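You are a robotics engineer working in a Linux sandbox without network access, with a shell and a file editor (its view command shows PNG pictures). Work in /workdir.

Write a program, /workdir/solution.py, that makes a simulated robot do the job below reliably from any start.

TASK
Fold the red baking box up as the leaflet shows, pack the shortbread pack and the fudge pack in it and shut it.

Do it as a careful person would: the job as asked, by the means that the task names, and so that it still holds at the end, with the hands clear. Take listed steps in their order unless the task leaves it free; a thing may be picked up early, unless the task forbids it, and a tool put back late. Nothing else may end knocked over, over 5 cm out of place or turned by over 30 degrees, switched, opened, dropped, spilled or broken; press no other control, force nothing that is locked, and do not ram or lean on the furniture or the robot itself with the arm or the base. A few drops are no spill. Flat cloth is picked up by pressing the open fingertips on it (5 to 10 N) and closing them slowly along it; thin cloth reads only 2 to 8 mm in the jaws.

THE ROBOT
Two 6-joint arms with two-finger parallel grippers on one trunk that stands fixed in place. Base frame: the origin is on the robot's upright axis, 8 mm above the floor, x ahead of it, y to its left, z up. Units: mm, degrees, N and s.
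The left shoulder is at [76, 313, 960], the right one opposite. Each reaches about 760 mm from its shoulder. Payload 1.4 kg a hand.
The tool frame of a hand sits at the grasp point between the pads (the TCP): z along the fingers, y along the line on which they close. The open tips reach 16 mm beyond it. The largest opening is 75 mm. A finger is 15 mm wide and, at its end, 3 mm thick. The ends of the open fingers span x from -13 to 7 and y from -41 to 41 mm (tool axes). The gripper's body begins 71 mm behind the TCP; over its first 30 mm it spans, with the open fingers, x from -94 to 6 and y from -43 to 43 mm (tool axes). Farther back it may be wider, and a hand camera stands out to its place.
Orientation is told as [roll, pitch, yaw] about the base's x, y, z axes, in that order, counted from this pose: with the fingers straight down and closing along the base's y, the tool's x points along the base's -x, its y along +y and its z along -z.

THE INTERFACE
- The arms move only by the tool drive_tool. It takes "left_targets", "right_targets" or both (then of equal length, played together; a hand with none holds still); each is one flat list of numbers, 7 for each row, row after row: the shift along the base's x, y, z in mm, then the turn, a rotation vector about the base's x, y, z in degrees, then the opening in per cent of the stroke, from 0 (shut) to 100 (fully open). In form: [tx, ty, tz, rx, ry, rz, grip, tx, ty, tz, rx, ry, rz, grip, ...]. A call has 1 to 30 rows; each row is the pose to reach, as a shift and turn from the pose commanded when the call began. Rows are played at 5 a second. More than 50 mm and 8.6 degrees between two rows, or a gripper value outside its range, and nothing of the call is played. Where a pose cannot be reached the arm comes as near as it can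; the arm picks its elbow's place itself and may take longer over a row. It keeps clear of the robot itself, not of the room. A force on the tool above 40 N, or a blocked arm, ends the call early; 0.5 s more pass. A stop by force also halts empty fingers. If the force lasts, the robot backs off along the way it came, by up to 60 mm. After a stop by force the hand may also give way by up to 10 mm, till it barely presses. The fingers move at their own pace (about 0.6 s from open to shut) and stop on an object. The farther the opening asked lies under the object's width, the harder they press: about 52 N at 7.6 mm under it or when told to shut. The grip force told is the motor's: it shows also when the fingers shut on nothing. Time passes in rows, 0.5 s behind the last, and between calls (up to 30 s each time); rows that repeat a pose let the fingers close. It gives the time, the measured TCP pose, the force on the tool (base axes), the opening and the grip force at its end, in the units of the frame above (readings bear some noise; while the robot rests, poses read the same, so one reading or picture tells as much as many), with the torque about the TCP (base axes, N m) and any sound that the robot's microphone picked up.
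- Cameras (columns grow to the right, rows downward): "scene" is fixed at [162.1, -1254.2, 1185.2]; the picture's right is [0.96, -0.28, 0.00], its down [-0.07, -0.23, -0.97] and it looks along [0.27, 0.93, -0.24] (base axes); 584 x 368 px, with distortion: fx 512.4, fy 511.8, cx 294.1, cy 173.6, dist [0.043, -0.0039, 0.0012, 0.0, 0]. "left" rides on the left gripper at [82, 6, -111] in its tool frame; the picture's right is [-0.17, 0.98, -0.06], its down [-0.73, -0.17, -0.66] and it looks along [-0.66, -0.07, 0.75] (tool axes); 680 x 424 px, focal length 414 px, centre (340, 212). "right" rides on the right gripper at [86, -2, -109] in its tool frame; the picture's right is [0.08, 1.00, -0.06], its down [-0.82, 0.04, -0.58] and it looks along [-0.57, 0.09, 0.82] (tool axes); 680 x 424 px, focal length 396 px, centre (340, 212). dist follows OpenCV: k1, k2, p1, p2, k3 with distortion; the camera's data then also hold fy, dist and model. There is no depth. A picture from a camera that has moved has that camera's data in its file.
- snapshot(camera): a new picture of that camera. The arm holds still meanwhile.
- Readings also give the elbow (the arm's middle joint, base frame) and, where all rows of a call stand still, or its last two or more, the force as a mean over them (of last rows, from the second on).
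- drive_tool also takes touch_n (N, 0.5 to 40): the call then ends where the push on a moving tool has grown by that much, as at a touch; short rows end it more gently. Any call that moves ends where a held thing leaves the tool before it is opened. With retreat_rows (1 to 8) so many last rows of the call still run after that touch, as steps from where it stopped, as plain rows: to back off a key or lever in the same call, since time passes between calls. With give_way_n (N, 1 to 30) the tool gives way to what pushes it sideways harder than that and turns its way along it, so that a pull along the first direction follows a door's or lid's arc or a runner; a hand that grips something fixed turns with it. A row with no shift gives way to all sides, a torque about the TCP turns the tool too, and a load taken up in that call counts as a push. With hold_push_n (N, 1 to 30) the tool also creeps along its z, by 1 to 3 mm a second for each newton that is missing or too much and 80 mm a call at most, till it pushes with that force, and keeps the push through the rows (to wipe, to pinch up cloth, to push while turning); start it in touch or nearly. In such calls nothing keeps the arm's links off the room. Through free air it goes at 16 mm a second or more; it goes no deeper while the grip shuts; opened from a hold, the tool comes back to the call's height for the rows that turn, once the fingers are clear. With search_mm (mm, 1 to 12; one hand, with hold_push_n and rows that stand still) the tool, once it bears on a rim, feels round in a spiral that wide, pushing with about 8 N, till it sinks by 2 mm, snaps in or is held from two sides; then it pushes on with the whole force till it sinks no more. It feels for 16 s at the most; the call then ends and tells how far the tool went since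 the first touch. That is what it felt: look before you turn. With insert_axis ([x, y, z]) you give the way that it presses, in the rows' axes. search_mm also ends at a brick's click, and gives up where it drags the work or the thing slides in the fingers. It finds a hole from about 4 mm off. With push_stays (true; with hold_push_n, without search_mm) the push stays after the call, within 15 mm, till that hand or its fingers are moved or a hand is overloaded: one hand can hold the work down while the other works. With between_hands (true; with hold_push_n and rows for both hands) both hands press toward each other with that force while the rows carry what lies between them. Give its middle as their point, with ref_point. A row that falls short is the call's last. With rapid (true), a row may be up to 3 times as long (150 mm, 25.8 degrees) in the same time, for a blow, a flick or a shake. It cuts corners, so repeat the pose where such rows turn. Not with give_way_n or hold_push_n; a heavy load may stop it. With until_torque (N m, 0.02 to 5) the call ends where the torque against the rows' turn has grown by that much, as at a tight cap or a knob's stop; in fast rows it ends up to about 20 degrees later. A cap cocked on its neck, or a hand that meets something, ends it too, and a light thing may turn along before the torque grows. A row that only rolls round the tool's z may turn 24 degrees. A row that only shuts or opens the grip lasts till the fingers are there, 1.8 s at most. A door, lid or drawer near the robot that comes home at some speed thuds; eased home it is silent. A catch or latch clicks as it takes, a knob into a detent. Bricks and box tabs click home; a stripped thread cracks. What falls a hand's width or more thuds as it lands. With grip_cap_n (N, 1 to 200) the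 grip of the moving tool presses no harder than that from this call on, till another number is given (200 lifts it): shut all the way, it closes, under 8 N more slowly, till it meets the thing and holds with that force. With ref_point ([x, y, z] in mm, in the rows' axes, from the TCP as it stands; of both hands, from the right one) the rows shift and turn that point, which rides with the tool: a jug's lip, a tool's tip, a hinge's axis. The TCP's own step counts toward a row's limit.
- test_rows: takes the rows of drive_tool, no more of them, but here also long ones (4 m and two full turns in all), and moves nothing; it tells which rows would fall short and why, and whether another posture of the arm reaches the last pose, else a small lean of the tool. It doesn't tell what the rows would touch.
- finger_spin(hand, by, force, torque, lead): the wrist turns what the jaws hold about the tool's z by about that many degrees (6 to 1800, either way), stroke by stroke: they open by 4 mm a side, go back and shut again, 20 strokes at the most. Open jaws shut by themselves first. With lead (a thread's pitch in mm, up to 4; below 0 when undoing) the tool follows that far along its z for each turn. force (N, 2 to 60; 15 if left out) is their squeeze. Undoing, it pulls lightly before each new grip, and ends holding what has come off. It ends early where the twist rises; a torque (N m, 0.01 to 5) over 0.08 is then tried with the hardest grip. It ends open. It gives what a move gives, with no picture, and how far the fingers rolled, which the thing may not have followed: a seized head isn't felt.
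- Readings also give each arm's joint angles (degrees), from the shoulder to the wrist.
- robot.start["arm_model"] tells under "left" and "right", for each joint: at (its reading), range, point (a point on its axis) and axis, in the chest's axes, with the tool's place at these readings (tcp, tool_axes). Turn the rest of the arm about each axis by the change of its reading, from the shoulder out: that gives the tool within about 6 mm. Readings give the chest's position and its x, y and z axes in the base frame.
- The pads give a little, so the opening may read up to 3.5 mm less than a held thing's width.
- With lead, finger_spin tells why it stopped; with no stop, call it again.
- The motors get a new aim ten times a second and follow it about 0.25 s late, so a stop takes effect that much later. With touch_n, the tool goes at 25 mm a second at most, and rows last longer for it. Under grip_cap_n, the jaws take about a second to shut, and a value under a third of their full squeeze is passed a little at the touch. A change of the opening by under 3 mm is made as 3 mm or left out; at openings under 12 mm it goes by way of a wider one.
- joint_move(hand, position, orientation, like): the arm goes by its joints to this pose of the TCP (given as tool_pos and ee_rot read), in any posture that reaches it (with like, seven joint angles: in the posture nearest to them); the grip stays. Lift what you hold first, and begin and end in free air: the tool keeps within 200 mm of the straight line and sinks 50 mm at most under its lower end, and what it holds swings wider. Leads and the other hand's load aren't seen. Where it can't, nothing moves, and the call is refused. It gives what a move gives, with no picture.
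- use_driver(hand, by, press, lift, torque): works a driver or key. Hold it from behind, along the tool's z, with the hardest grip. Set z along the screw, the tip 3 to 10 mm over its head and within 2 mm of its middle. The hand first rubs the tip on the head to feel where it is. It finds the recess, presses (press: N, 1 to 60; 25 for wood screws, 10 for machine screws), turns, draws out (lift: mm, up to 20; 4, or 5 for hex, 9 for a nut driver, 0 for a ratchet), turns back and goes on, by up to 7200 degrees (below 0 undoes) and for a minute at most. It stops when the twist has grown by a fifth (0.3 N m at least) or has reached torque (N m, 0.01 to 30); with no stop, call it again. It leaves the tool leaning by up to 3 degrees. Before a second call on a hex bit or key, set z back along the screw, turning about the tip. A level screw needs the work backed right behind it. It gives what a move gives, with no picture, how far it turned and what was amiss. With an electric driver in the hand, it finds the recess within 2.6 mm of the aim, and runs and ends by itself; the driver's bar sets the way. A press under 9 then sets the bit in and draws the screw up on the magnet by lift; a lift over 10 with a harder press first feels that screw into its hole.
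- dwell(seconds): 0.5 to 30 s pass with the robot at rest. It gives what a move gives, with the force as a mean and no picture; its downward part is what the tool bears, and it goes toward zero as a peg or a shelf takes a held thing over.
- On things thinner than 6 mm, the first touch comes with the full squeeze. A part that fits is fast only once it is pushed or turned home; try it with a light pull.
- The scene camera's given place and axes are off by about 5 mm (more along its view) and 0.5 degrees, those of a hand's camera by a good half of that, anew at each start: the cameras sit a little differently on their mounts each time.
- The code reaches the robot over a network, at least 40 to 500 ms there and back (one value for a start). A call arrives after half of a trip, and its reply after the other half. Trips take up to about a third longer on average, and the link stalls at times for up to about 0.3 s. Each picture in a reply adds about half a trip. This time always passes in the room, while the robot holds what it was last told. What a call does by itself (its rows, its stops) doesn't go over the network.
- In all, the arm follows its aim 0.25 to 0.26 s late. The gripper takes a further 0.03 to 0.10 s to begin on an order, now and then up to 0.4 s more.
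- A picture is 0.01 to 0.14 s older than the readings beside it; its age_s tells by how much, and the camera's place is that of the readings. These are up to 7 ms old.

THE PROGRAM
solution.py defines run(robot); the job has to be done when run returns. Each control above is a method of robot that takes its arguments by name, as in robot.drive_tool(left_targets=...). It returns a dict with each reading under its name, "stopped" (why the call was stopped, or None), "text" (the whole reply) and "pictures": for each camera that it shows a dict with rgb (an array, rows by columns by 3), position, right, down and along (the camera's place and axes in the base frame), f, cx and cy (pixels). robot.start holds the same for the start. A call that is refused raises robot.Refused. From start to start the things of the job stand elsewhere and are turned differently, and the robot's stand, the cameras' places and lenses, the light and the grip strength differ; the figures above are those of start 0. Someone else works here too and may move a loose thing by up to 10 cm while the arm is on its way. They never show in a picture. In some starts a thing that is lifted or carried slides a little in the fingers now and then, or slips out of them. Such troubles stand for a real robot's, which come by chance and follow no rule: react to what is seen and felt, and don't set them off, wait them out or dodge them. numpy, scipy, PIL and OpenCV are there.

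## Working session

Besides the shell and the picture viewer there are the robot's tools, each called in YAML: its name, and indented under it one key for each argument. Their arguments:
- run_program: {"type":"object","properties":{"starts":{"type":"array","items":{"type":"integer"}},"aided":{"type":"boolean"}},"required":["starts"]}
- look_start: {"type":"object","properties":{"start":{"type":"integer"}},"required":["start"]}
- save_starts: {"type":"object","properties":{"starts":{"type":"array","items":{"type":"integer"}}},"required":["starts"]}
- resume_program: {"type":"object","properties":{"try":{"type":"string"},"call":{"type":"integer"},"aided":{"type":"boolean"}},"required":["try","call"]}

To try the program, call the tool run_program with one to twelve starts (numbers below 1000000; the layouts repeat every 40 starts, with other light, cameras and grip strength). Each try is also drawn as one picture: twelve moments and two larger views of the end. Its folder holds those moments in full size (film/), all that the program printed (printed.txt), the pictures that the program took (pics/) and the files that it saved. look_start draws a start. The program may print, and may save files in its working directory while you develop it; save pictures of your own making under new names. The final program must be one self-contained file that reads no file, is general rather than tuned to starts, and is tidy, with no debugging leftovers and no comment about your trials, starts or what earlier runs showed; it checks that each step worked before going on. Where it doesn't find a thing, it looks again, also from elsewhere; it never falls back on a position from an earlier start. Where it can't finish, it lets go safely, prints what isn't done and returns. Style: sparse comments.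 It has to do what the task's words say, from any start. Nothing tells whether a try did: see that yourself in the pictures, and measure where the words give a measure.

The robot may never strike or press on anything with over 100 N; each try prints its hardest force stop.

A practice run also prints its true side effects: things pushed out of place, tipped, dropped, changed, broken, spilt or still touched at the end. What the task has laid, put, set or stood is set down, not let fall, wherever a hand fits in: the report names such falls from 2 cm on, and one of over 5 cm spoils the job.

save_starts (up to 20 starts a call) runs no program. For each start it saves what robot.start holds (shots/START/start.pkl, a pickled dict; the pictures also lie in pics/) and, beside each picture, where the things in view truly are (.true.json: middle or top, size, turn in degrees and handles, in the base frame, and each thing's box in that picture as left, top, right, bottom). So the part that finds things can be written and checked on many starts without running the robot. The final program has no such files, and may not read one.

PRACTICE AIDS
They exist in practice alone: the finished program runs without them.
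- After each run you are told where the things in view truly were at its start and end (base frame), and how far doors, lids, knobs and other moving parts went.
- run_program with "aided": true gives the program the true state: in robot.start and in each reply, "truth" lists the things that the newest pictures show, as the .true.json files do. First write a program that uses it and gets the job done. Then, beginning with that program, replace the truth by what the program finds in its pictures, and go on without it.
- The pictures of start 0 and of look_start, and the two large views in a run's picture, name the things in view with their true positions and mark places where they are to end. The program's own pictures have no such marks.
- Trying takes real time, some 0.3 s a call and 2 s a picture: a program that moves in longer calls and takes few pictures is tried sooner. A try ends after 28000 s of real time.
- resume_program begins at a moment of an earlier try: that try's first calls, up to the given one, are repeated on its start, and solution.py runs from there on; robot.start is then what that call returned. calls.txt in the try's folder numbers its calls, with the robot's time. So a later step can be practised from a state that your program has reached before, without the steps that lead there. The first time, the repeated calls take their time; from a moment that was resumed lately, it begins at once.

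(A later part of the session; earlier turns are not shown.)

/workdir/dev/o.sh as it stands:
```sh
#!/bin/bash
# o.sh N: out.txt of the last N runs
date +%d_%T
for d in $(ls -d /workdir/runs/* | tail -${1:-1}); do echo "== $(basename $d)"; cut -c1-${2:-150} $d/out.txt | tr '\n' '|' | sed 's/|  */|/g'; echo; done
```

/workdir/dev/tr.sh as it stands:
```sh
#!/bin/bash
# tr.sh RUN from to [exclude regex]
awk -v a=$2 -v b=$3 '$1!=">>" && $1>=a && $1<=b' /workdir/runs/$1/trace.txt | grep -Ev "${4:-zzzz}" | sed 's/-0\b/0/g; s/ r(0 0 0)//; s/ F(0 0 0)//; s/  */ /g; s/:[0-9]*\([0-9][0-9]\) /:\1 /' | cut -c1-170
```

```bash
cd /workdir; cat src/b_box.py src/d_track.py src/e_arms.py
```

```text
# ---------------------------------------------------------------- the box

def both_halves(half):
    return half + [(-x, y) for x, y in half[::-1]]


def blank_panels():
    """name: parent, a point of the crease, the way out across it, outline. The lid lies toward +y."""
    panels = {
        'base': (None, None, None, both_halves([(86.5, -91.6), (86.5, 91.6)])),
        'front': ('base', (0, -91.6), (0, -1), both_halves([(87.8, -139.6), (87.8, -91.6)])),
        'rim': ('front', (0, -139.6), (0, -1), both_halves([(84, -146.5), (84, -139.6)])),
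        'inner': ('rim', (0, -146.5), (0, -1), both_halves([(30, -190.8), (32, -193.8), (65, -193.8), (67, -190.8), (80.9, -190.8), (83.6, -146.5)])),
        'back': ('base', (0, 91.6), (0, 1), both_halves([(86.4, 91.6), (86.4, 139.7)])),
        'lid': ('back', (0, 139.7), (0, 1), both_halves([(82, 139.7), (82, 312.5)])),
        'flap': ('lid', (0, 312.5), (0, 1), both_halves([(77.3, 312.5), (65.4, 352.2)]))}
    for s, side in ((-1, 'left'), (1, 'right')):
        for name, parent, point, out, outline in (
                ('side', 'base', (86.5, 0), (1, 0), [(86.5, -88.1), (134.2, -88.1), (134.2, 88.1), (86.5, 88.1)]),
                ('front ear', side + ' side', (111, -88.1), (0, -1), [(89.3, -146.6), (122.3, -146.6), (132.3, -126.8), (132.3, -88.1), (89.3, -88.1)]),
                ('back ear', side + ' side', (111, 88.1), (0, 1), [(89.3, 88.1), (132.3, 88.1), (132.3, 124.2), (122.2, 144.2), (89.3, 144.2)]),
                ('wing', 'lid', (82, 240), (1, 0), [(82, 146), (93, 149.4), (104.4, 160.3), (113.5, 174.3), (121.7, 190.5), (121.7, 290.5), (82, 306.1)])):
            panels[f'{side} {name}'] = (parent, (s * point[0], point[1]), (s * out[0], out[1]), [(s * x, y) for x, y in outline[::s]])
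    return panels


PANELS = blank_panels()
CREASES = list(PANELS)[1:]
SLOTS = [[(s * x, y) for x, y in [(31, -86), (31, -81.4), (66.5, -81.4), (66.5, -86)][::s]] for s in (-1, 1)]
HALF_CARD = 1.5


def label_blank():
    labels = np.full((2400, 1200), -1, np.int8)
    for value, outline in [(i, panel[3]) for i, panel in enumerate(PANELS.values())] + [(-1, slot) for slot in SLOTS]:
        cv2.fillPoly(labels, [np.round((np.array(outline) + [150, 220]) * 4).astype(np.int32)], value)
    return labels


LABELS = label_blank()


def panel_at(flat):
    return LABELS[np.clip((flat[..., 1] + 220) * 4 + .5, 0, 2399).astype(int), np.clip((flat[..., 0] + 150) * 4 + .5, 0, 1199).astype(int)]


def edge_samples(outline, step=4.):
    points, normals = [], []
    corners = np.c_[outline, np.zeros(len(outline))]
    for a, b in zip(corners, np.roll(corners, -1, 0)):
        length = np.linalg.norm(b - a)
        if length > 8:
            for s in np.linspace(3, length - 3, int(length / step)):
                points.append(a + (b - a) * s / length)
                normals.append(np.cross(b - a, Z) / length)
    return np.reshape(points, (-1, 3)), np.reshape(normals, (-1, 3))


def blank_edges():
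    parts = [(i, *edge_samples(panel[3])) for i, panel in enumerate(PANELS.values())] + [(0, *edge_samples(slot)) for slot in SLOTS]
    return np.concatenate([[i] * len(p) for i, p, _ in parts]), np.vstack([p for _, p, _ in parts]), np.vstack([n for _, _, n in parts])


EDGE_PANEL, EDGE_POINT, EDGE_NORMAL = blank_edges()
EDGE_CUT = panel_at(EDGE_POINT + .7 * EDGE_NORMAL) < 0


def hangs_on(name, crease):
    return name is not None and (name == crease or hangs_on(PANELS[name][0], crease))


HANGS = np.array([[hangs_on(name, crease) for crease in CREASES] for name in PANELS])


class Box:
    """The box at a pose (origin in the middle of the base's card) with given crease angles."""

    def __init__(self, origin, R, angles):
        self.origin, self.R, self.angle = np.array(origin, float), R, dict(angles)
        self.frames = {'base': (R, self.origin)}
        for name in CREASES:
            parent, point, out, _ = PANELS[name]
            point = np.array([*point, 0.])
            fold = spin(1, -out[0] * self.angle[name]) if out[0] else spin(0, out[1] * self.angle[name])
            Rp, op = self.frames[parent]
            self.frames[name] = (Rp @ fold, op + Rp @ (point - fold @ point))

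    @property
    def yaw(self):
        return atan2(self.R[1, 0], self.R[0, 0])

    def folded(self, angles):
        return Box(self.origin, self.R, {**self.angle, **angles})

    def placed(self, x, y, yaw):
        return Box([x, y, self.origin[2]], spin(2, yaw), self.angle)

    def at(self, x, y, z=0., panel='base'):
        R, o = self.frames[panel]
        return o + R @ [x, y, z]

    def crease(self, name):
        """Its middle, the way out across it in the parent's plane, and its axis."""
        parent, point, out, _ = PANELS[name]
        R = self.frames[parent][0]
        return self.at(*point, panel=parent), R @ [*out, 0], R @ [out[1], -out[0], 0]

    def first_hit(self, eye, points):
        """How far along each ray from eye to points (1: at the point) the first card face lies."""
        nearest = np.full(len(points), np.inf)
        for i, (R, o) in enumerate(self.frames.values()):
            e, d = (eye - o) @ R, (points - eye) @ R
            t = (np.sign(e[2]) * HALF_CARD - e[2]) / np.where(abs(d[:, 2]) < 1e-6, 1e-6, d[:, 2])
            hit = (t > 0) & (panel_at(e + d * t[:, None]) == i)
            nearest = np.where(hit, np.minimum(nearest, t), nearest)
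        return nearest

    def edges(self, eye):
        """Samples along the rims of the faces turned to the eye: points, outward normals, face normals."""
        R, o = (np.array(v)[EDGE_PANEL] for v in zip(*self.frames.values()))
        points = np.einsum('nij,nj->ni', R, EDGE_POINT) + o
        face = R[:, :, 2] * np.sign(((eye - points) * R[:, :, 2]).sum(1))[:, None]
        return points + HALF_CARD * face, np.einsum('nij,nj->ni', R, EDGE_NORMAL), face

    def shadow(self, eye, half, step):
        """What the box covers of its level as seen from eye, on a grid about its origin."""
        n = round(half / step)
        cover = np.zeros((2 * n + 1, 2 * n + 1), np.uint8)
        for (R, o), panel in zip(self.frames.values(), PANELS.values()):
            rays = np.array(panel[3]) @ R[:, :2].T + o - eye
            spots = eye - self.origin + rays * (self.origin[2] - eye[2]) / np.minimum(rays[:, 2:], -20)
            cv2.fillPoly(cover, [np.round((spots[:, 1::-1] / step + n) * 8).astype(np.int32)], 1, shift=3)
        return cover


# ---------------------------------------------------------------- what is where

TIP = np.array([.6, 0, 16])
PLACE, TILT, YAW = np.arange(3), np.arange(3, 5), 5
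ANGLE = {name: 6 + i for i, name in enumerate(CREASES)}
ERRORS = {'scene': np.arange(20, 26), 'left': np.arange(26, 53), 'right': np.arange(53, 80)}
# Of an arm: joint offsets, bending per N m, turn and shift of its foot, turn of its camera, the local rest.
ARM_MEAN = np.r_[np.zeros(6), .03, .03, .05, .55, .85, .5, 0, -.8, 0, np.zeros(12)]
ARM_SPREAD = np.r_[.8, 1, .8, 3.5, 2, 2.5, .01, .03, .04, .3, .4, .3, .3, .4, .3, 12, 5, 3, .35, .35, .35, .15, .15, .15, .8, .8, .8]


def weight_torques(hand, q):
    _, R, axes, at = forward(hand, q)
    masses = ((1, 1.3, (at[1] + at[2]) / 2), (2, .9, (at[2] + at[3]) / 2), (3, .45, at[4] + axes[4] * 50 * SIDE[hand]),
              (4, .35, at[4] + R[:, 2] * 10), (5, .75, at[4] + R[:, 2] * 75))
    return np.array([sum(np.cross(c - at[j], -.00981 * m * Z) @ axes[j] for link, m, c in masses if link >= j) for j in range(6)])


def twist(axes, points, pivot):
    """Turn and shift at the pivot for a degree about each axis."""
    return np.vstack([axes.T, np.radians(np.cross(axes, pivot - points)).T])


class Tracker:
    """A Kalman filter over the box's pose, its creases and the errors of the arms and cameras."""

    def __init__(self):
        self.x = np.r_[np.zeros(26), ARM_MEAN, ARM_MEAN]
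        self.P = np.diag(np.r_[20, 20, 12, .1, .1, 4, np.full(14, .3), .5, .5, .5, 6, 6, 6, ARM_SPREAD, ARM_SPREAD] ** 2)
        self.posture = {}

    @property
    def box(self):
        return Box(self.x[PLACE], rot([*self.x[TILT], 0]) @ spin(2, self.x[YAW]), {name: self.x[i] for name, i in ANGLE.items()})

    def doubt(self, index):
        return np.sqrt(self.P[index, index])

    def expect(self, name, angle, spread):
        i = ANGLE[name]
        self.P[i] = self.P[:, i] = 0
        self.x[i], self.P[i, i] = angle, spread ** 2

    def unsettle(self, shift, turn, creases=0.):
        for i, spread in ((0, shift), (1, shift), (YAW, turn), *((i, creases * (abs(self.x[i]) > 5) + .1) for i in ANGLE.values())):
            self.P[i, i] += spread ** 2

    def true_pose(self, hand, q, load=0.):
        """Where the point between the fingertips truly is at these readings, and how that depends on the arm's errors."""
        e, foot = self.x[ERRORS[hand]], shoulder(hand)
        torque = weight_torques(hand, q) + load
        p, R, axes, points = forward(hand, q + e[:6] + e[6:12] * torque)
        tip = p + R @ TIP
        joints = twist(axes, points, tip)
        slope = np.hstack([joints, joints * torque, twist(np.eye(3), foot, tip), np.eye(6)[:, 3:], twist(R.T, tip, tip), np.eye(6)])
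        return rot(e[12:15]) @ (tip - foot) + foot + e[15:18] + e[24:], rot(e[12:15] + e[21:24]) @ R, slope

    def joints_for(self, hand, tip, R):
        """The readings at which the unloaded hand truly has this pose, and their margin."""
        e, foot = self.x[ERRORS[hand]], shoulder(hand)
        R = rot(-e[12:15] - e[21:24]) @ R
        q, margin = inverse(hand, rot(-e[12:15]) @ (tip - foot - e[15:18] - e[24:]) + foot - R @ TIP, R)
        read = q - e[:6]
        read = read - e[6:12] * weight_torques(hand, read)
        return read, min(np.minimum(read - LOW, HIGH - read).min(), margin if q[2] < LOW[2] else np.inf)

    def camera(self, view):
        if view.name == 'scene':
            error = self.x[ERRORS['scene']]
            return view.cam.corrected(error, view.cam.eye), view.cam.eye, np.eye(6)
        p, R, _, _ = forward(view.name, view.q)
        tip, true_R, slope = self.true_pose(view.name, view.q, view.load)
        turn = rotvec(true_R @ rot(self.x[ERRORS[view.name]][18:21]) @ R.T)
        return view.cam.corrected(np.r_[turn, tip - p - R @ TIP], p + R @ TIP), tip, slope

    def moved(self, hand, q):
        """The local part of an arm's error fades as the arm leaves the posture in which it was seen."""
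        keep = np.exp(-np.linalg.norm(q - self.posture.get(hand, q)) / 40)
        local = ERRORS[hand][21:]
        self.x[local] *= keep
        self.P[local] *= keep
        self.P[:, local] *= keep
        self.P[local, local] += (1.02 - keep ** 2) * ARM_SPREAD[21:] ** 2
        self.posture[hand] = q

    def touch(self, hand, q, load, point, height):
        """Takes in that this point of the hand lies at a height above the base."""
        box, (tip, _, slope) = self.box, self.true_pose(hand, q, load)
        row = np.zeros(len(self.x))
        row[ERRORS[hand]] = np.r_[np.radians(np.cross(point - tip, Z)), Z] @ slope
        row[:6] = -np.r_[Z, np.radians(np.cross(point - box.origin, Z))]
        miss, spread = height - (point - box.origin) @ box.R[:, 2], row @ self.P @ row + .5
        if miss ** 2 < 12 * spread + 4:
            gain = self.P @ row / spread
            self.x, self.P = self.x + gain * miss, self.P - np.outer(gain, gain) * spread

    def edge_equations(self, view, reach, guess=None):
        """How the edges in the view move with the state, and how far off they are found, or lie on a guessed box."""
        box = self.box
        cam, pivot, slope = self.camera(view)
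        index, points, uv, n = view.rims(cam, guess or box)
        pull = np.stack([((cam.project(points + e) - uv) * n).sum(1) * 10 for e in .1 * np.eye(3)], 1)
        A = np.zeros((len(index), len(self.x)))
        A[:, :6] = np.hstack([pull, np.radians(np.cross(points - (guess or box).origin, pull))])
        A[:, ERRORS[view.name]] = -np.hstack([np.radians(np.cross(points - pivot, pull)), pull]) @ slope
        if guess:
            return A, A[:, :6] @ [*(guess.origin - box.origin), 0, 0, wrap(guess.yaw - box.yaw)], np.ones(len(index), bool)
        for k, name in enumerate(CREASES):
            middle, _, axis = box.crease(name)
            A[:, ANGLE[name]] = HANGS[EDGE_PANEL[index], k] * np.radians(np.cross(points - middle, pull) @ axis)
        return (A, *view.search(uv, n, reach))

    def fit(self, view, guess=None):
        """Fits the box's edges to a picture; gives how many were found, how many were expected, and the surprise."""
        prior, trust = self.x.copy(), np.linalg.inv(self.P)
        for reach in (20, 28, 20) * bool(guess) + (14, 10, 7, 5, 4, 3, 3):
            A, miss, found = self.edge_equations(view, reach / (2 if view.name == 'scene' and reach > 6 else 1), guess)
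            scale = max(.6, reach / 5)
            weight = found / (1 + (not guess) * (miss / scale) ** 2) / (2.5 * scale) ** 2
            information = trust + A.T @ (A * weight[:, None])
            self.x, guess = self.x + np.linalg.solve(information, A.T @ (weight * miss) + trust @ (prior - self.x)), None
        self.P = np.linalg.inv(information)
        return (found & (abs(miss) < 1.5)).sum(), len(miss), (self.x - prior) @ trust @ (self.x - prior)

    def match(self, views, reach, turns, inertia=0.):
        """The box at the place within reach, and the turn, at which it covers the most red and the least else."""
        box, step, half = self.box, 4., 420
        shifts = level_grid(0, reach, step)
        score = -inertia * np.hypot(np.linalg.norm(shifts, axis=2), 3 * turns[:, None, None])
        for view in views:
            cam = self.camera(view)[0]
            red = np.prod(cam.top_view(view.card, level_grid(box.origin, half + reach, step)), 0)
            score += [correlate(red, box.placed(*box.origin[:2], box.yaw + turn).shadow(cam.eye, half, step)) for turn in turns]
        k, i, j = np.unravel_index(score.argmax(), score.shape)
        return box.placed(*(box.origin + shifts[i, j])[:2], box.yaw + turns[k])

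    def follow(self, view):
        """Takes in a picture, in which the box may have moved; gives the count of its edges found, 0 if it does not fit."""
        x, P = self.x, self.P
        guess = self.match([view], 128, np.arange(-24, 25, 3), .5)
        best = (0, 0, x, P)
        for start, slack in ((None, 0), (guess, 0), (guess, 1)):
            self.x, self.P = x.copy(), P.copy()
            self.unsettle(40 * slack, 8 * slack)
            found, expected, surprise = self.fit(view, start)
            merit = found - .3 * (expected - found) - surprise / 2 - 15 * slack
            if found > max(20, .5 * expected) and merit > best[0]:
                best = (merit, found, self.x, self.P)
        _, found, self.x, self.P = best
        return found

    def gauge(self, view, name, angles):
        """The one of these angles of a crease at which its panels fit the picture best."""
        box, cam = self.box, self.camera(view)[0]
        own = HANGS[EDGE_PANEL, CREASES.index(name)] & EDGE_CUT
        red = np.prod(cam.top_view(view.card, level_grid(box.origin, 420, 3.)), 0)
        scores = []
        for angle in angles:
            trial = box.folded({name: angle})
            _, _, uv, n, ok = view.open_edges(cam, trial)
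            scores.append(view.steps(uv[ok & own], n[ok & own]).sum() + (red * trial.shadow(cam.eye, 420, 3.)).sum() / 25)
        return angles[np.argmax(scores)]


# ---------------------------------------------------------------- moving the arms

STIFFNESS = np.radians([75., 80, 80, 10, 10, 10])
FRICTION = np.array([.25, .75, .55, .45, .35, .4])
STROKE = 75.


class Unfinished(Exception):
    pass


class Blocked(Unfinished):
    pass


class Aim:
    """A true hand pose, given by a fingertip (finger +1 or -1) or the point between them, and the force it exerts there."""

    def __init__(self, point, R, width, finger=0, force=(0, 0, 0), tighter=0.):
        self.point, self.R, self.width, self.finger, self.tighter = np.array(point, float), R, width, finger, tighter
        self.force = np.array(force, float)
        self.tip = self.point - R[:, 1] * finger * width / 2

    def but(self, shift=(0, 0, 0), **changes):
        return Aim(**{'point': self.point + shift, 'R': self.R, 'width': self.width, 'finger': self.finger,
                      'force': self.force, 'tighter': self.tighter, **changes})

    def toward(self, other, f):
        def mix(a, b):
            return a + (b - a) * f
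        return Aim(mix(self.point, other.point), rot(f * rotvec(other.R @ self.R.T)) @ self.R,
                   mix(self.width, other.width), mix(self.finger, other.finger), mix(self.force, other.force), mix(self.tighter, other.tighter))


class Arm:
    def __init__(self, hand, tracker, readings):
        self.hand, self.tracker = hand, tracker
        self.read(readings)
        self.order, self.grip = self.q.copy(), self.width
        self.lead, self.extra = np.zeros(6), np.zeros(6)
        self.aim, self.halted = None, False

    def halt(self):
        """Takes the joint order from the motors' torques, after a call that was cut short."""
        p, _, axes, points = forward(self.hand, self.q)
        self.order = self.q - (np.cross(axes, p - points) @ self.wrench[:3] / 1000 + axes @ self.wrench[3:]) / STIFFNESS
        self.lead, self.extra, self.aim, self.halted = np.zeros(6), np.zeros(6), None, True

    def read(self, readings):
        self.p, self.R = np.array(readings[self.hand + '_tool_pos'], float), from_rpy(readings[self.hand + '_ee_rot'])
        self.q, self.posture = inverse(self.hand, self.p, self.R)[0], list(readings[self.hand + '_joint angles'])
        self.wrench = np.r_[readings[self.hand + '_contact_force'], readings[self.hand + '_wrist_torque']]
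        self.width, self.squeeze = readings[self.hand + '_width'], readings[self.hand + '_grasp_force']

    @property
    def load(self):
        """The torques that the surroundings put on the joints, told by how far these give."""
        return STIFFNESS * (self.q + self.lead - self.order)

    def now(self, finger=0):
        tip, R, _ = self.tracker.true_pose(self.hand, self.q, self.load)
        return Aim(tip + R[:, 1] * finger * self.width / 2, R, self.width, finger)

    def levers(self, q, aim):
        p, R, axes, points = forward(self.hand, q)
        return np.cross(axes, p + R @ TIP + aim.point - aim.tip - points) / 1000

    def force(self, finger=0):
        """The force that the fingertip exerts."""
        doubt = STIFFNESS * FRICTION
        return np.linalg.lstsq(self.levers(self.q, self.now(finger)) / doubt[:, None], -self.load / doubt, rcond=None)[0]

    def give(self, q, aim):
        bending = self.tracker.x[ERRORS[self.hand]][6:12]
        return self.levers(q, aim) @ aim.force * (1 / STIFFNESS + bending)

    def orders(self, aims):
        """Joint orders that make up for the joints' softness and friction along these aims."""
        q, rows = self.tracker.joints_for(self.hand, self.now().tip, self.now().R)[0], []
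        for aim in aims:
            before, q = q, self.tracker.joints_for(self.hand, aim.tip, aim.R)[0]
            self.lead = np.clip(self.lead + 15 * (q - before), -FRICTION, FRICTION)
            rows.append((q + self.give(q, aim) + self.lead + self.extra, aim.width - aim.tighter))
        self.aim = aims[-1]
        return rows


class Rig:
    """The robot, moved and seen in true coordinates."""

    def __init__(self, robot):
        self.robot, self.tracker = robot, Tracker()
        self.arms = {hand: Arm(hand, self.tracker, robot.start) for hand in HANDS}
        self.mount = dict.fromkeys(HANDS, np.zeros(3))
        self.clicks = 0

    def view(self, name, pic=None):
        cam = Camera(pic or self.robot.snapshot(camera=name)['pictures'][name])
        if name == 'scene':
            return View(name, cam)
        arm = self.arms[name]
        cam.eye = cam.eye + arm.R @ self.mount[name]
        self.tracker.moved(name, arm.q)
        return View(name, cam, arm.q, arm.load)

    def play(self, orders, **options):
        """Plays rows of (joint order, opening) for one hand or both; False if a squeezed thing slipped out."""
        rows = {hand: [(self.arms[hand].order, self.arms[hand].grip)] for hand in orders}
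        for step in zip(*orders.values()):
            step = [(np.clip(q, LOW + .5, HIGH - .5), width) for q, width in step]
            poses = [(forward(hand, rows[hand][-1][0]), forward(hand, q)) for hand, (q, _) in zip(orders, step)]
            n = int(max(max(np.linalg.norm(b[0] - a[0]) / 46, np.linalg.norm(rotvec(b[1] @ a[1].T)) / 7.6) for a, b in poses)) + 1
            for hand, (q, width) in zip(orders, step):
                before = rows[hand][-1][0]
                rows[hand] += [(before + (q - before) * (k + 1) / n, width) for k in range(n)]
        done, count = 1, len(rows[hand])
        while done < count:
            begin = {hand: forward(hand, self.arms[hand].order) for hand in orders}
            targets, turned, first = {hand + '_targets': [] for hand in orders}, 0, done
            while done < min(count, first + 30) and turned < 80:
                for hand, (p0, R0, _, _) in begin.items():
                    arm = self.arms[hand]
                    arm.order, arm.grip = rows[hand][done]
                    p, R, _, _ = forward(hand, arm.order)
                    turn = rotvec(R @ R0.T)
                    turned = max(turned, np.linalg.norm(turn))
                    targets[hand + '_targets'] += map(float, (*(p - p0), *turn, np.clip(100 * arm.grip / STROKE, 0, 100)))
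                done += 1
            reply = self.heard(self.robot.drive_tool(**targets, **options))
            if reply['stopped'] or any('out of reach' in key for key in reply):
                waiting = {hand: arm.aim for hand, arm in self.arms.items() if hand not in orders and arm.aim}
                for hand in HANDS if reply['stopped'] else orders:
                    self.arms[hand].halt()
                if 'left the tool' not in str(reply['stopped']):
                    raise Blocked(reply['stopped'] or 'a pose is out of reach')
                for hand, aim in waiting.items():
                    self.move(hand, aim)
                return False
        return True

    def realign(self, hand):
        """After a halt the commanded pose is known only roughly; an absolute move in free air sets it anew."""
        arm = self.arms[hand]
        arm.order, arm.halted = np.clip(arm.q, LOW + 2, HIGH - 2), False
        p, R, _, _ = forward(hand, arm.order)
        try:
            self.heard(self.robot.joint_move(hand=hand, position=p.tolist(), orientation=to_rpy(R).tolist(), like=arm.posture))
        except self.robot.Refused:
            arm.halt()

    def heard(self, reply):
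        for arm in self.arms.values():
            arm.read(reply)
        self.clicks += str(reply.get('heard')).count('click')
        return reply

    def move(self, hand, *aims, step=12., **options):
        """Straight lines through the aims, step mm a row."""
        arm = self.arms[hand]
        path = [arm.aim or arm.now().but(width=arm.grip)]
        for aim in aims:
            last = path[-1]
            n = int(max(np.linalg.norm(aim.tip - last.tip) / step, np.linalg.norm(rotvec(aim.R @ last.R.T)) / min(7.5, step),
                        np.linalg.norm(aim.force - last.force) / 6)) + 1
            path += [last.toward(aim, (k + 1) / n) for k in range(n)]
        return self.play({hand: arm.orders(path[1:])}, **options)

    def settle(self, hand, tolerance=1., tries=3, limit=4.):
        """Corrects the order till the hand is at its aim, with at most limit newtons more."""
        arm = self.arms[hand]
        for _ in range(tries):
            aim = arm.aim or arm.now()
            now = arm.now(aim.finger)
            if np.linalg.norm(now.point - aim.point) < tolerance:
                return
            q, at = (self.tracker.joints_for(hand, pose.tip, pose.R)[0] for pose in (aim, now))
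            lead = np.clip(arm.lead + 15 * (q - at), -FRICTION, FRICTION)
            bound = FRICTION + limit * np.linalg.norm(arm.levers(q, aim), axis=1) / STIFFNESS
            arm.extra = np.clip(arm.order + q - at + lead - arm.lead - (q + arm.give(q, aim) + lead), -bound, bound)
            self.play({hand: arm.orders([aim])})

    def feel(self, hand, finger, height):
        arm = self.arms[hand]
        self.tracker.moved(hand, arm.q)
        self.tracker.touch(hand, arm.q, arm.load, arm.now(finger).point, height)

    def travel(self, aims, step=32.):
        """Takes one hand or both straight through free air, turning the way that the joints allow."""
        starts = {hand: self.arms[hand].now() for hand in aims}
        joints = {hand: [self.tracker.joints_for(hand, pose.tip, pose.R)[0] for pose in (starts[hand], aim)] for hand, aim in aims.items()}
        n = 1 + int(max(max(np.linalg.norm(aims[hand].tip - starts[hand].tip), 4.5 * np.linalg.norm(b - a)) for hand, (a, b) in joints.items()) / step)
        orders = {}
        for hand, (a, b) in joints.items():
            self.arms[hand].extra = np.zeros(6)
            start, aim = starts[hand], aims[hand]
            path = [aim.but(point=start.tip + f * (aim.tip - start.tip), finger=0, R=self.tracker.true_pose(hand, a + f * (b - a))[1])
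                    for f in np.linspace(.6 / n, 1 - .3 / n, n)]
            orders[hand] = self.arms[hand].orders(path + [aim])
        return self.play(orders)
```

View /workdir/runs/072_start43/film.png

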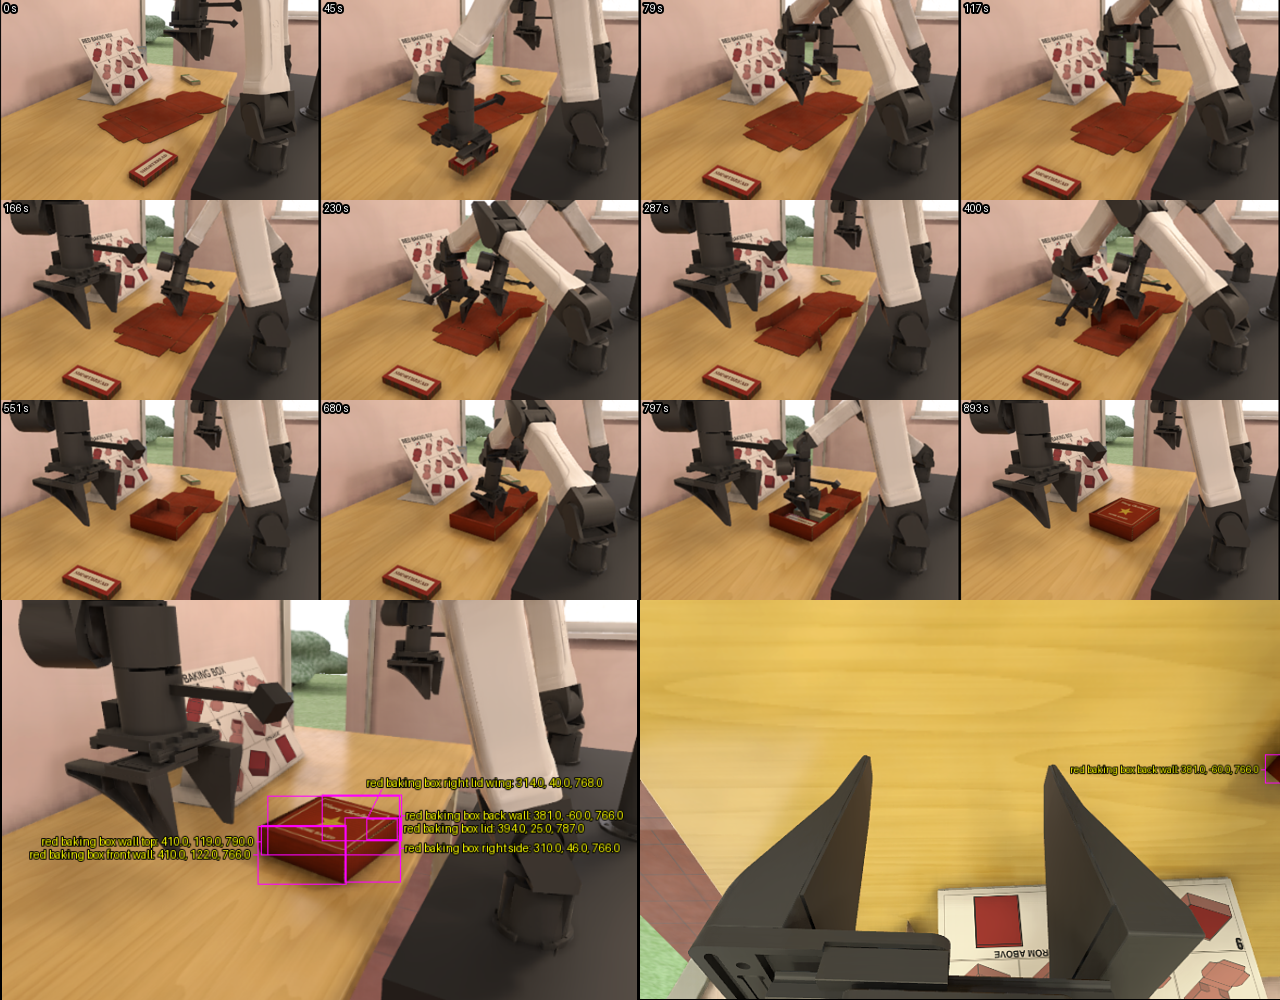

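```bash
cd /workdir; dev/o.sh 4 110 | cut -c1-2600; ls runs/072_start42
```

```text
04_17:40:32
== 072_start42
0 survey edge 236 -7 box (414 -122 746 -31) off(1 -2 -1 -0)|14 pick shortbread ('left', (1, 0, 0, 0))|33 slide (-34 92 31)(10 -13 -11)|47 slide (-11 12 11)(2 0 -5)|62 slide (-4 -3 5)(-0 -1 -4)|80 pinch 0-RS=8|90 pinch 1+RS=25|97 bend RS=80|110 bend RS=85|126 pinch 0-LS=10|137 pinch 1+LS=28|145 bend LS=84|155 bend LS=90|177 turn_ear RBE=90|186 turn_ear LBE=90|205 turn_ear RFE=89|214 turn_ear LFE=89|224 pinch 0+inner=9|234 raise_front front=88 rim=10 inner=17 c0|238 roll_in front=90 rim=78 inner=101 c0|! 256 heard: click, click|250 seat front=89 rim=90 inner=89 c2|267 pinch 0-flap=8|277 pinch 1+flap=32|257 fold_back back=31 lid=-0 flap=32|301 pinch 0-RW=7|312 pinch 1+RW=31|321 bend RW=73|336 bend RW=96|353 pinch 0-LW=2|362 pinch 1+LW=28|370 bend LW=87|385 bend flap=61|407 pick fudge ('right', (-1, 0, 0, 0))|407 pack_in (-2 -28 11 0)|425 pick shortbread ('left', (1, 0, 0, 0))|425 pack_in (-2 41 11 0)|450 lift_lid back=0 lid=-1 flap=54|458 look#76 l lift:1647  (-3 -2 -0 -0) back=6/0|458 lift_lid back=0 lid=-1 flap=49|466 look#78 l lift:1647  (-2 -0 -0 -0) back=6/0|466 lift_lid back=0 lid=-1 flap=50|474 look#80 l lift:1647  (-2 -0 -0 -0) back=6/0|474 lift_lid back=0 lid=-1 flap=61|FAILED 482 shut the lid cannot be lifted|
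== 072_start43
0 survey edge 248 3 box (457 5 744 158) off(-0 2 -2 -0)|14 pick shortbread ('left', (1, 0, 0, 0))|34 slide (-77 25 22)(-46 3 -11)|49 slide (-46 1 11)(-32 1 -8)|64 slide (-33 -1 8)(-21 1 -6)|79 slide (-22 -2 6)(-16 1 -5)|94 slide (-17 -1 5)(-11 1 -4)|113 pinch 0+RS=20|125 bend RS=80|141 bend RS=87|154 pinch 0+LS=21|165 bend LS=79|180 bend LS=85|204 turn_ear RBE=90|213 turn_ear LBE=88|232 turn_ear RFE=88|241 turn_ear LFE=90|251 pinch 0+inner=5|263 raise_front front=88 rim=15 inner=12 c0|267 roll_in front=90 rim=79 inner=100 c0|! 284 heard: click, click|278 seat front=89 rim=90 inner=90 c2|295 pinch 0-flap=20|306 pinch 1+flap=34|285 fold_back back=30 lid=-0 flap=34|332 pinch 0-RW=9|343 pinch 1+RW=33|352 bend RW=54|369 bend RW=92|383 pinch 0-LW=3|392 pinch 1-LW=26|399 pinch 2+LW=41|406 bend LW=55|425 bend LW=59|445 bend LW=91|458 bend flap=57|475 pick shortbread ('left', (1, 0, 0, 0))|475 pack_in (-2 -29 12 179)|493 pick fudge ('right', (-1, 0, 0, 0))|493 pack_in (2 42 12 0)|517 lift_lid back=7 lid=-1 flap=51|525 swing_lid back=90 lid=60 flap=52|531 tuck back=88 lid=95 flap=85|549 look#89 l inspect:995  (-1 -1 -2 0) lid=85/95|END t=893 calls=552 pics=90|
== 072_start46
0 survey edge 218 -2 box (466 -144 752 2) off(13 0 -4 0)|14 pick fudge ('left', (1, 0, 0, 0))|33 slide (-87 114 -2)(27 -23 -0)|47 slide (-15 25 -0)(15 -4 -0)|64 pinch 0-RS=7|74 pinch 1+RS=25|83 bend RS=78|95 bend RS=85|109 pinch 0+LS=20|118 bend LS=79|133 bend LS=87|154 turn_ear RBE=90|163 turn_ear LBE=90|182 turn_ear RFE=90|191 turn_ear LFE=89|201 pinch 0+inner=7|213 raise_front front=86 rim=12 inner=15 c0|217 roll_in front=90 rim=79 inner=100 c0|! 234 heard: click, click|228 seat front=89 rim=90 inner=89 c2|245 pinch 0-flap=9|255 pinch 1+flap=32|235 fold_back back=30 lid=-0 flap=32|281 pinch 0-RW=3|293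 pinch 1-RW=24|300 pinch 2-RW=47|309 look#55 l pinch:1353 LOST (9 -1 -3 -0) RW=2/47|307 pinch 3-RW=47|314 look#57 l pinch:1353 LOST (9 -0 -2 -0) RW=-0/47|310 pinch 4-RW=47|319 look#59 l pinch:1353 LOST (9 1 -2 -0) RW=1/47|315 pinch 5-RW=47|324 look#61 l pinch:1353 LOST (9 0 -2 -0) RW=1/47|320 pinch 6-RW=47|329 look#63 l pinch:1353 LOST (8 -0 -2 -0) RW=1/47|325 pinch 7-RW=47|334 look#65 l pinch:1353 LOST (9 2 -2 -0) RW=1/47|330 pinch 8-RW=47|339 look#67 l pinch:1353 LOST (9 2 -2 -0) RW=1/47|335 pinch 9-RW=47|344 look#69 l pinch:1353 LOST (10 2 -2 -0) RW=2/47|340 pinch 10-RW=47|349 look#71 l pinch:1353 LOST (9 2 -3 -0) RW=2/47|345 pinch 11-RW=47|354 look#73 l pinch:1353 LOST (10 2 -3 -0) RW=2/47|350 pinch 12-RW=47|359 look#75 l pinch:1353 LOST (10 2 -3 -0) RW=2/47|355 pinch 13-RW=47|364 look#77 l pinch:1353 LOST (9 0 -3 -1) RW=2/47|360 pinch 14-RW=47|369 look#79 l pinch:1353 LOST (9 0 -3 -0) RW=2/47|365 pinch 15-RW=47|FAILED 370 fold_wings the right wing does not stand up|
== 072_start51
0 survey edge 138 0 box (352 -47 744 1) off(-3 3 -1 0)|14 pick fudge ('left', (-1, 20, 0, 0))|33 slide (27 17 -1)(-9 -0 -0)|51 pinch 0-RS=5|61 pinch 1+RS=23|68 bend RS=80|80 bend RS=86|94 pinch 0+LS=20|105 bend LS=81|119 bend LS=89|141 turn_ear RBE=92|150 turn_ear LBE=92|169 turn_ear RFE=92|178 turn_ear LFE=92|188 pinch 0+inner=6|199 raise_front front=88 rim=14 inner=14 c0|! 215 heard: click, click|203 roll_in front=90 rim=79 inner=100 c2|215 seat front=89 rim=90 inner=89 c2|232 pinch 0-flap=23|242 pinch 1-flap=50|249 pinch 2-flap=53|256 pinch 3-flap=54|263 pinch 4-flap=55|271 pinch 5-flap=56|279 pinch 6-flap=56|288 pinch 7-flap=56|295 pinch 8-flap=57|303 pinch 9-flap=57|312 pinch 10-flap=57|320 pinch 11-flap=58|327 pinch 12-flap=58|334 pinch 13-flap=59|FAILED 342 fold_back the back wall cannot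 be raised|
calls.txt
film
film.png
log.pkl
out.txt
pics
printed.txt
solution.py
state_arrange_14.pkl
state_fold_back_257.pkl
state_fold_ears_168.pkl
state_fold_front_224.pkl
state_fold_sides_73.pkl
state_fold_wings_291.pkl
state_pack_403.pkl
state_shut_444.pkl
state_survey_0.pkl
trace.txt
```

```bash
cd /workdir; dev/tr.sh 072_start42 440 466; grep -n "lift_lid" runs/072_start43/trace.txt | cut -c1-170
```

```text
561:519 look#86 r lift_lid:1591  (2 -1 -2 1)
562:520 lift_lid:1592 r (1 329 17) e(1 3 -4) r(-0 -0 0) F(-0 -2 -2) |2 w37/0  dB(2 -1 -2 1)
563:521 lift_lid:1593 r (-0 327 19) e(-0 1 -1) r(-0 -0 0) F(-0 -1 -1) |2 w2/56  flap=49 o(-12 4 -2)
564:522 lift_lid:1594 r (-1 305 103) e(-1 3 -3) r(1 0 -0) F(0 0 3) |4 w3/9  flap=51 lid=1 o(-16 -3 -1)
565:523 lift_lid:1595 r (-0 314 155) e(-0 1 -0) r(0 -0 -0) F(0 -0 0) |4 w50/0  lid=-1 o(12 -4 -0)
566:524 lift_lid:1596 r (-1 373 139) e(-1 1 -1) r(0 -0 -1) F(0 -1 -0) |2 w75/0  back=7
567:>> 517 lift_lid back=7 lid=-1 flap=51bash: dev/tr.sh: Permission denied
```

```bash
cd /workdir; chmod +x dev/*.sh; dev/tr.sh 072_start42 444 466; cat src/c_camera.py
```

```text
444 look#73 l pack_in:24 (-3 -3 0 0)
444 spot#73 shortbread pack_in:24 (5 2 0) (382 10 756)
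445 travel:39 l (-65 445 197) e(-2 0 -2) r(0 1 0) F(0 0 1) |4 w75/0 o(23 7 2)
446 travel:39 r (0 -90 95) e(0 -2 -1) |4 w74/0 o(25 3 9)
447 look#74 r hold:06 (-1 -5 0 0)
448 hold:07 r (-2 -89 60) e(-2 -1 -1) |3 w0/39 
449 hold:09 r (-2 -89 50) e(-2 -1 -1) F(0 0 -7) |8 w0/39 
450 hold:09 r (-2 -88 50) e(-2 0 -1) F(0 0 -10) |11 w0/39 o(17 3 5)
451 travel:39 l (-3 365 85) e(-3 1 -1) |2 w75/0 
452 look#75 l lift_lid:91 (-2 -3 0 0)
453 lift_lid:92 l (-3 324 20) e(-3 -1 -1) F(0 0 1) |2 w36/0 
454 lift_lid:93 l (-2 326 20) e(-2 2 -1) F(0 -1 -1) |3 w2/23 flap=54 o(14 9 0)
455 lift_lid:94 l (-2 303 104) e(-2 3 -3) r(1 0 0) F(0 0 1) |3 w2/22 lid=1 o(27 8 8)
456 lift_lid:95 l (-1 310 155) e(-1 1 -2) F(0 0 1) |2 w50/0 lid=-1
457 lift_lid:96 l (-2 371 138) e(-2 0 -2) |6 w75/0 o(23 17 -3)
459 travel:39 l (-1 371 78) e(-1 -1 -4) F(0 0 1) |6 w75/0 o(-25 -16 5) dB(-3 -2 0 0)
460 look#77 l lift_lid:91 (-2 0 0 0)
461 lift_lid:92 l (-2 326 19) e(-2 -1 -2) r(1 0 0) F(0 1 2) |2 w36/0 flap=56 dB(-2 0 0 0)
462 lift_lid:93 l (-2 327 19) e(-2 0 -1) |4 w3/6 flap=47 lid=-2 o(18 14 -3)
463 lift_lid:94 l (-2 303 103) e(-2 1 -3) F(0 0 2) |2 w3/8 lid=1 o(18 5 5)
464 lift_lid:95 l (-3 316 153) e(-3 1 -2) F(0 0 2) |4 w50/0 flap=49 lid=-1
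465 lift_lid:96 l (-3 372 139) e(-3 1 -1) F(0 -1 0) |5 w75/0 o(19 18 -5)


# ---------------------------------------------------------------- cameras

class Camera:
    def __init__(self, pic, eye=None, axes=None):
        self.pic = pic
        self.eye = np.array(pic['position'], float) if eye is None else eye
        self.axes = np.column_stack([pic['right'], pic['down'], pic['along']]) if axes is None else axes
        self.focal = np.array([pic['f'], pic.get('fy') or pic['f']])
        self.centre = np.array([pic['cx'], pic['cy']])
        self.size = np.array(pic['rgb'].shape[1::-1])

    def corrected(self, error, pivot):
        R = rot(error[:3])
        return Camera(self.pic, R @ (self.eye - pivot) + pivot + error[3:], R @ self.axes)

    def distort(self, xy):
        if self.pic.get('dist') is None:
            return xy
        k1, k2, p1, p2, k3 = self.pic['dist']
        x, y = xy[..., 0], xy[..., 1]
        r = np.minimum(x * x + y * y, 1.2)
        return np.stack([x * k + 2 * p1 * x * y + p2 * (r + 2 * x * x), y * k + p1 * (r + 2 * y * y) + 2 * p2 * x * y], -1)

    def depth(self, points):
        return (points - self.eye) @ self.axes[:, 2]

    def project(self, points):
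        d = (points - self.eye) @ self.axes
        return self.distort(d[..., :2] / np.maximum(d[..., 2:], 1.)) * self.focal + self.centre

    def sees(self, points, border=4):
        uv = self.project(points)
        return (self.depth(points) > 40) & (uv > border).all(-1) & (uv < self.size - 1 - border).all(-1)

    def normals(self, points, along, outward):
        """Pixels of points on lines, and the lines' normals in the picture."""
        uv = self.project(points)
        n = unit((self.project(points + along) - uv)[:, ::-1] * [1, -1])
        return uv, n * np.where(((self.project(points + outward) - uv) * n).sum(1) < 0, -1, 1)[:, None]

    def top_view(self, image, grid):
        """The image's values at a grid of points, and where it shows them at a useful angle."""
        uv = self.project(grid).astype(np.float32)
        return cv2.remap(image, uv, None, cv2.INTER_LINEAR), self.sees(grid) & (unit(self.eye - grid)[..., 2] > .2)


def level_grid(middle, half, step):
    x, y = (np.arange(-round(h / step), round(h / step) + 1) * step for h in np.broadcast_to(half, 2))
    return np.stack(np.broadcast_arrays(x[:, None], y, 0.), -1) + middle


def correlate(image, template):
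    return cv2.matchTemplate(np.float32(image), np.float32(template), cv2.TM_CCORR)


def sample(image, uv, order=1):
    return ndimage.map_coordinates(image, [uv[..., 1], uv[..., 0]], order=order, mode='nearest')


def peaks(response, weight=1.):
    """For each row the place of its best peak, between samples, and its height."""
    k = (response * weight)[:, 1:-1].argmax(1) + 1
    a, b, c = (response[np.arange(len(k)), k + d] for d in (-1, 0, 1))
    return k + np.clip(.5 * (a - c) / np.minimum(a - 2 * b + c, -1e-9), -1, 1), b


FINGER_END = np.array([[-19.1, 0, 0], [-4.8, 0, 16], [6.1, 0, 15.7], [6.1, 2.7, 15.7], [6.1, 7.6, -12]])


def mount_error(pic, p, R, width):
    """Shift (tool axes) of a hand camera from its given place, told by where it sees the fingertips."""
    cam = Camera(pic)
    red = cv2.GaussianBlur(pic['rgb'][..., 0].astype(np.float32), (0, 0), .8)
    gy, gx = np.gradient(np.sqrt(red))
    shifts = np.mgrid[-35:36, -35:36].reshape(2, -1, 1).transpose(1, 2, 0)
    found = []
    for s in (1, -1):
        corners = (FINGER_END + [0, width / 2, 0]) * [1, s, 1] @ R.T + p
        marks = [(a + (b - a) * f, unit(b - a)) for a, b, n, inset in zip(corners, corners[1:], (10, 10, 4, 20), (.15, .15, .35, .15))
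                 for f in np.linspace(inset, 1 - inset, n)]
        points, along = map(np.array, zip(*marks))
        uv = cam.project(points)
        n = unit((cam.project(points + along) - uv)[:, ::-1] * [s, -s])
        contrast = sample(gx, uv + shifts, 0) * n[:, 0] + sample(gy, uv + shifts, 0) * n[:, 1]
        uv = uv + shifts[np.tanh(2 * contrast).sum(1).argmax()]
        profile = sample(red, uv[:, None] + n[:, None] * np.arange(-3, 3.1, .5)[:, None], 3)
        found.append((points, uv + n * (peaks(np.gradient(profile, axis=1))[0] / 2 - 3)[:, None], n))
    points, seen, n = map(np.vstack, zip(*found))
    fit = least_squares(lambda d: np.r_[2 * ((cam.project(points - R @ d) - seen) * n).sum(1), d / 3], np.zeros(3), loss='soft_l1')
    return fit.x, np.percentile(abs(fit.fun), 75) / 2


class View:
    """A picture prepared for finding the red card."""

    def __init__(self, name, cam, q=None, load=0.):
        self.name, self.cam, self.q, self.load = name, cam, q, load
        rgb = cv2.GaussianBlur(cam.pic['rgb'].astype(np.float32), (0, 0), .7)
        self.light = np.log(rgb + 8)
        self.tone = self.light[..., 0] - self.light[..., 1]
        self.red = rgb[..., 0] - 1.35 * rgb[..., 1]
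        grey = (self.tone < .3) & (self.light[..., 1] - self.light[..., 2] < .3) & (self.tone > -.15) & (rgb.max(2) < 135)
        self.dark = cv2.morphologyEx(grey.astype(np.uint8), cv2.MORPH_OPEN, np.ones((9, 9), np.uint8))
        self.hidden = cv2.dilate(self.dark, np.ones((13, 13), np.uint8))
        wood = np.median(np.r_[self.tone[(self.hidden == 0) & (self.tone < .6)], .3])
        self.card = np.clip((self.tone - np.clip(wood + .26, .45, .65)) / .1, -1, 1) * (self.hidden == 0)

    def open_edges(self, cam, box):
        """The edge samples, their places and normals in the picture, and which of them can be seen."""
        points, out, face = box.edges(cam.eye)
        uv, n = cam.normals(points, np.cross(face, out), out)
        ok = cam.sees(points) & (box.first_hit(cam.eye, points - out) > .995) & (sample(self.hidden, uv, 0) == 0)
        return points, face, uv, n, ok

    def rims(self, cam, box):
        """The samples at which a red face should border on something that is not red."""
        points, face, uv, n, ok = self.open_edges(cam, box)
        pixel = cam.depth(points)[:, None] / cam.focal[0]
        beside = points + n @ cam.axes[:, :2].T * pixel * 3
        cut_width = ((cam.project(points - 2 * HALF_CARD * face) - uv) * n).sum(1)
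        ok &= (unit(cam.eye - points) * face).sum(1) > .12
        ok &= np.isinf(box.first_hit(cam.eye, beside)) | (EDGE_CUT & (cut_width > 1.5) & (panel_at(EDGE_POINT + 4 * EDGE_NORMAL) < 0))
        return np.flatnonzero(ok), points[ok], uv[ok], n[ok]

    def search(self, uv, n, reach):
        steps = np.arange(-reach - 1, reach + 1.1, .5)
        profile = sample(self.red, uv[:, None] + n[:, None] * steps[:, None])
        fall = -ndimage.gaussian_filter1d(profile, 1.2 if reach < 8 else 3, axis=1, order=1, mode='nearest')
        k, height = peaks(fall, np.exp(-.5 * (steps / reach) ** 2))
        return steps[0] + k / 2, height > 2

    def steps(self, uv, n):
        """From -0.5 where the picture is even across these lines to 0.5 where it has a clear step."""
        across = uv[:, None] + n[:, None] * np.arange(-2., 2.1)[:, None]
        profiles = np.stack([sample(self.light[..., c], across) for c in (0, 1)])
        return np.tanh(abs(profiles[..., 2:] - profiles[..., :-2]).max((0, 2)) / .1) - .5
```

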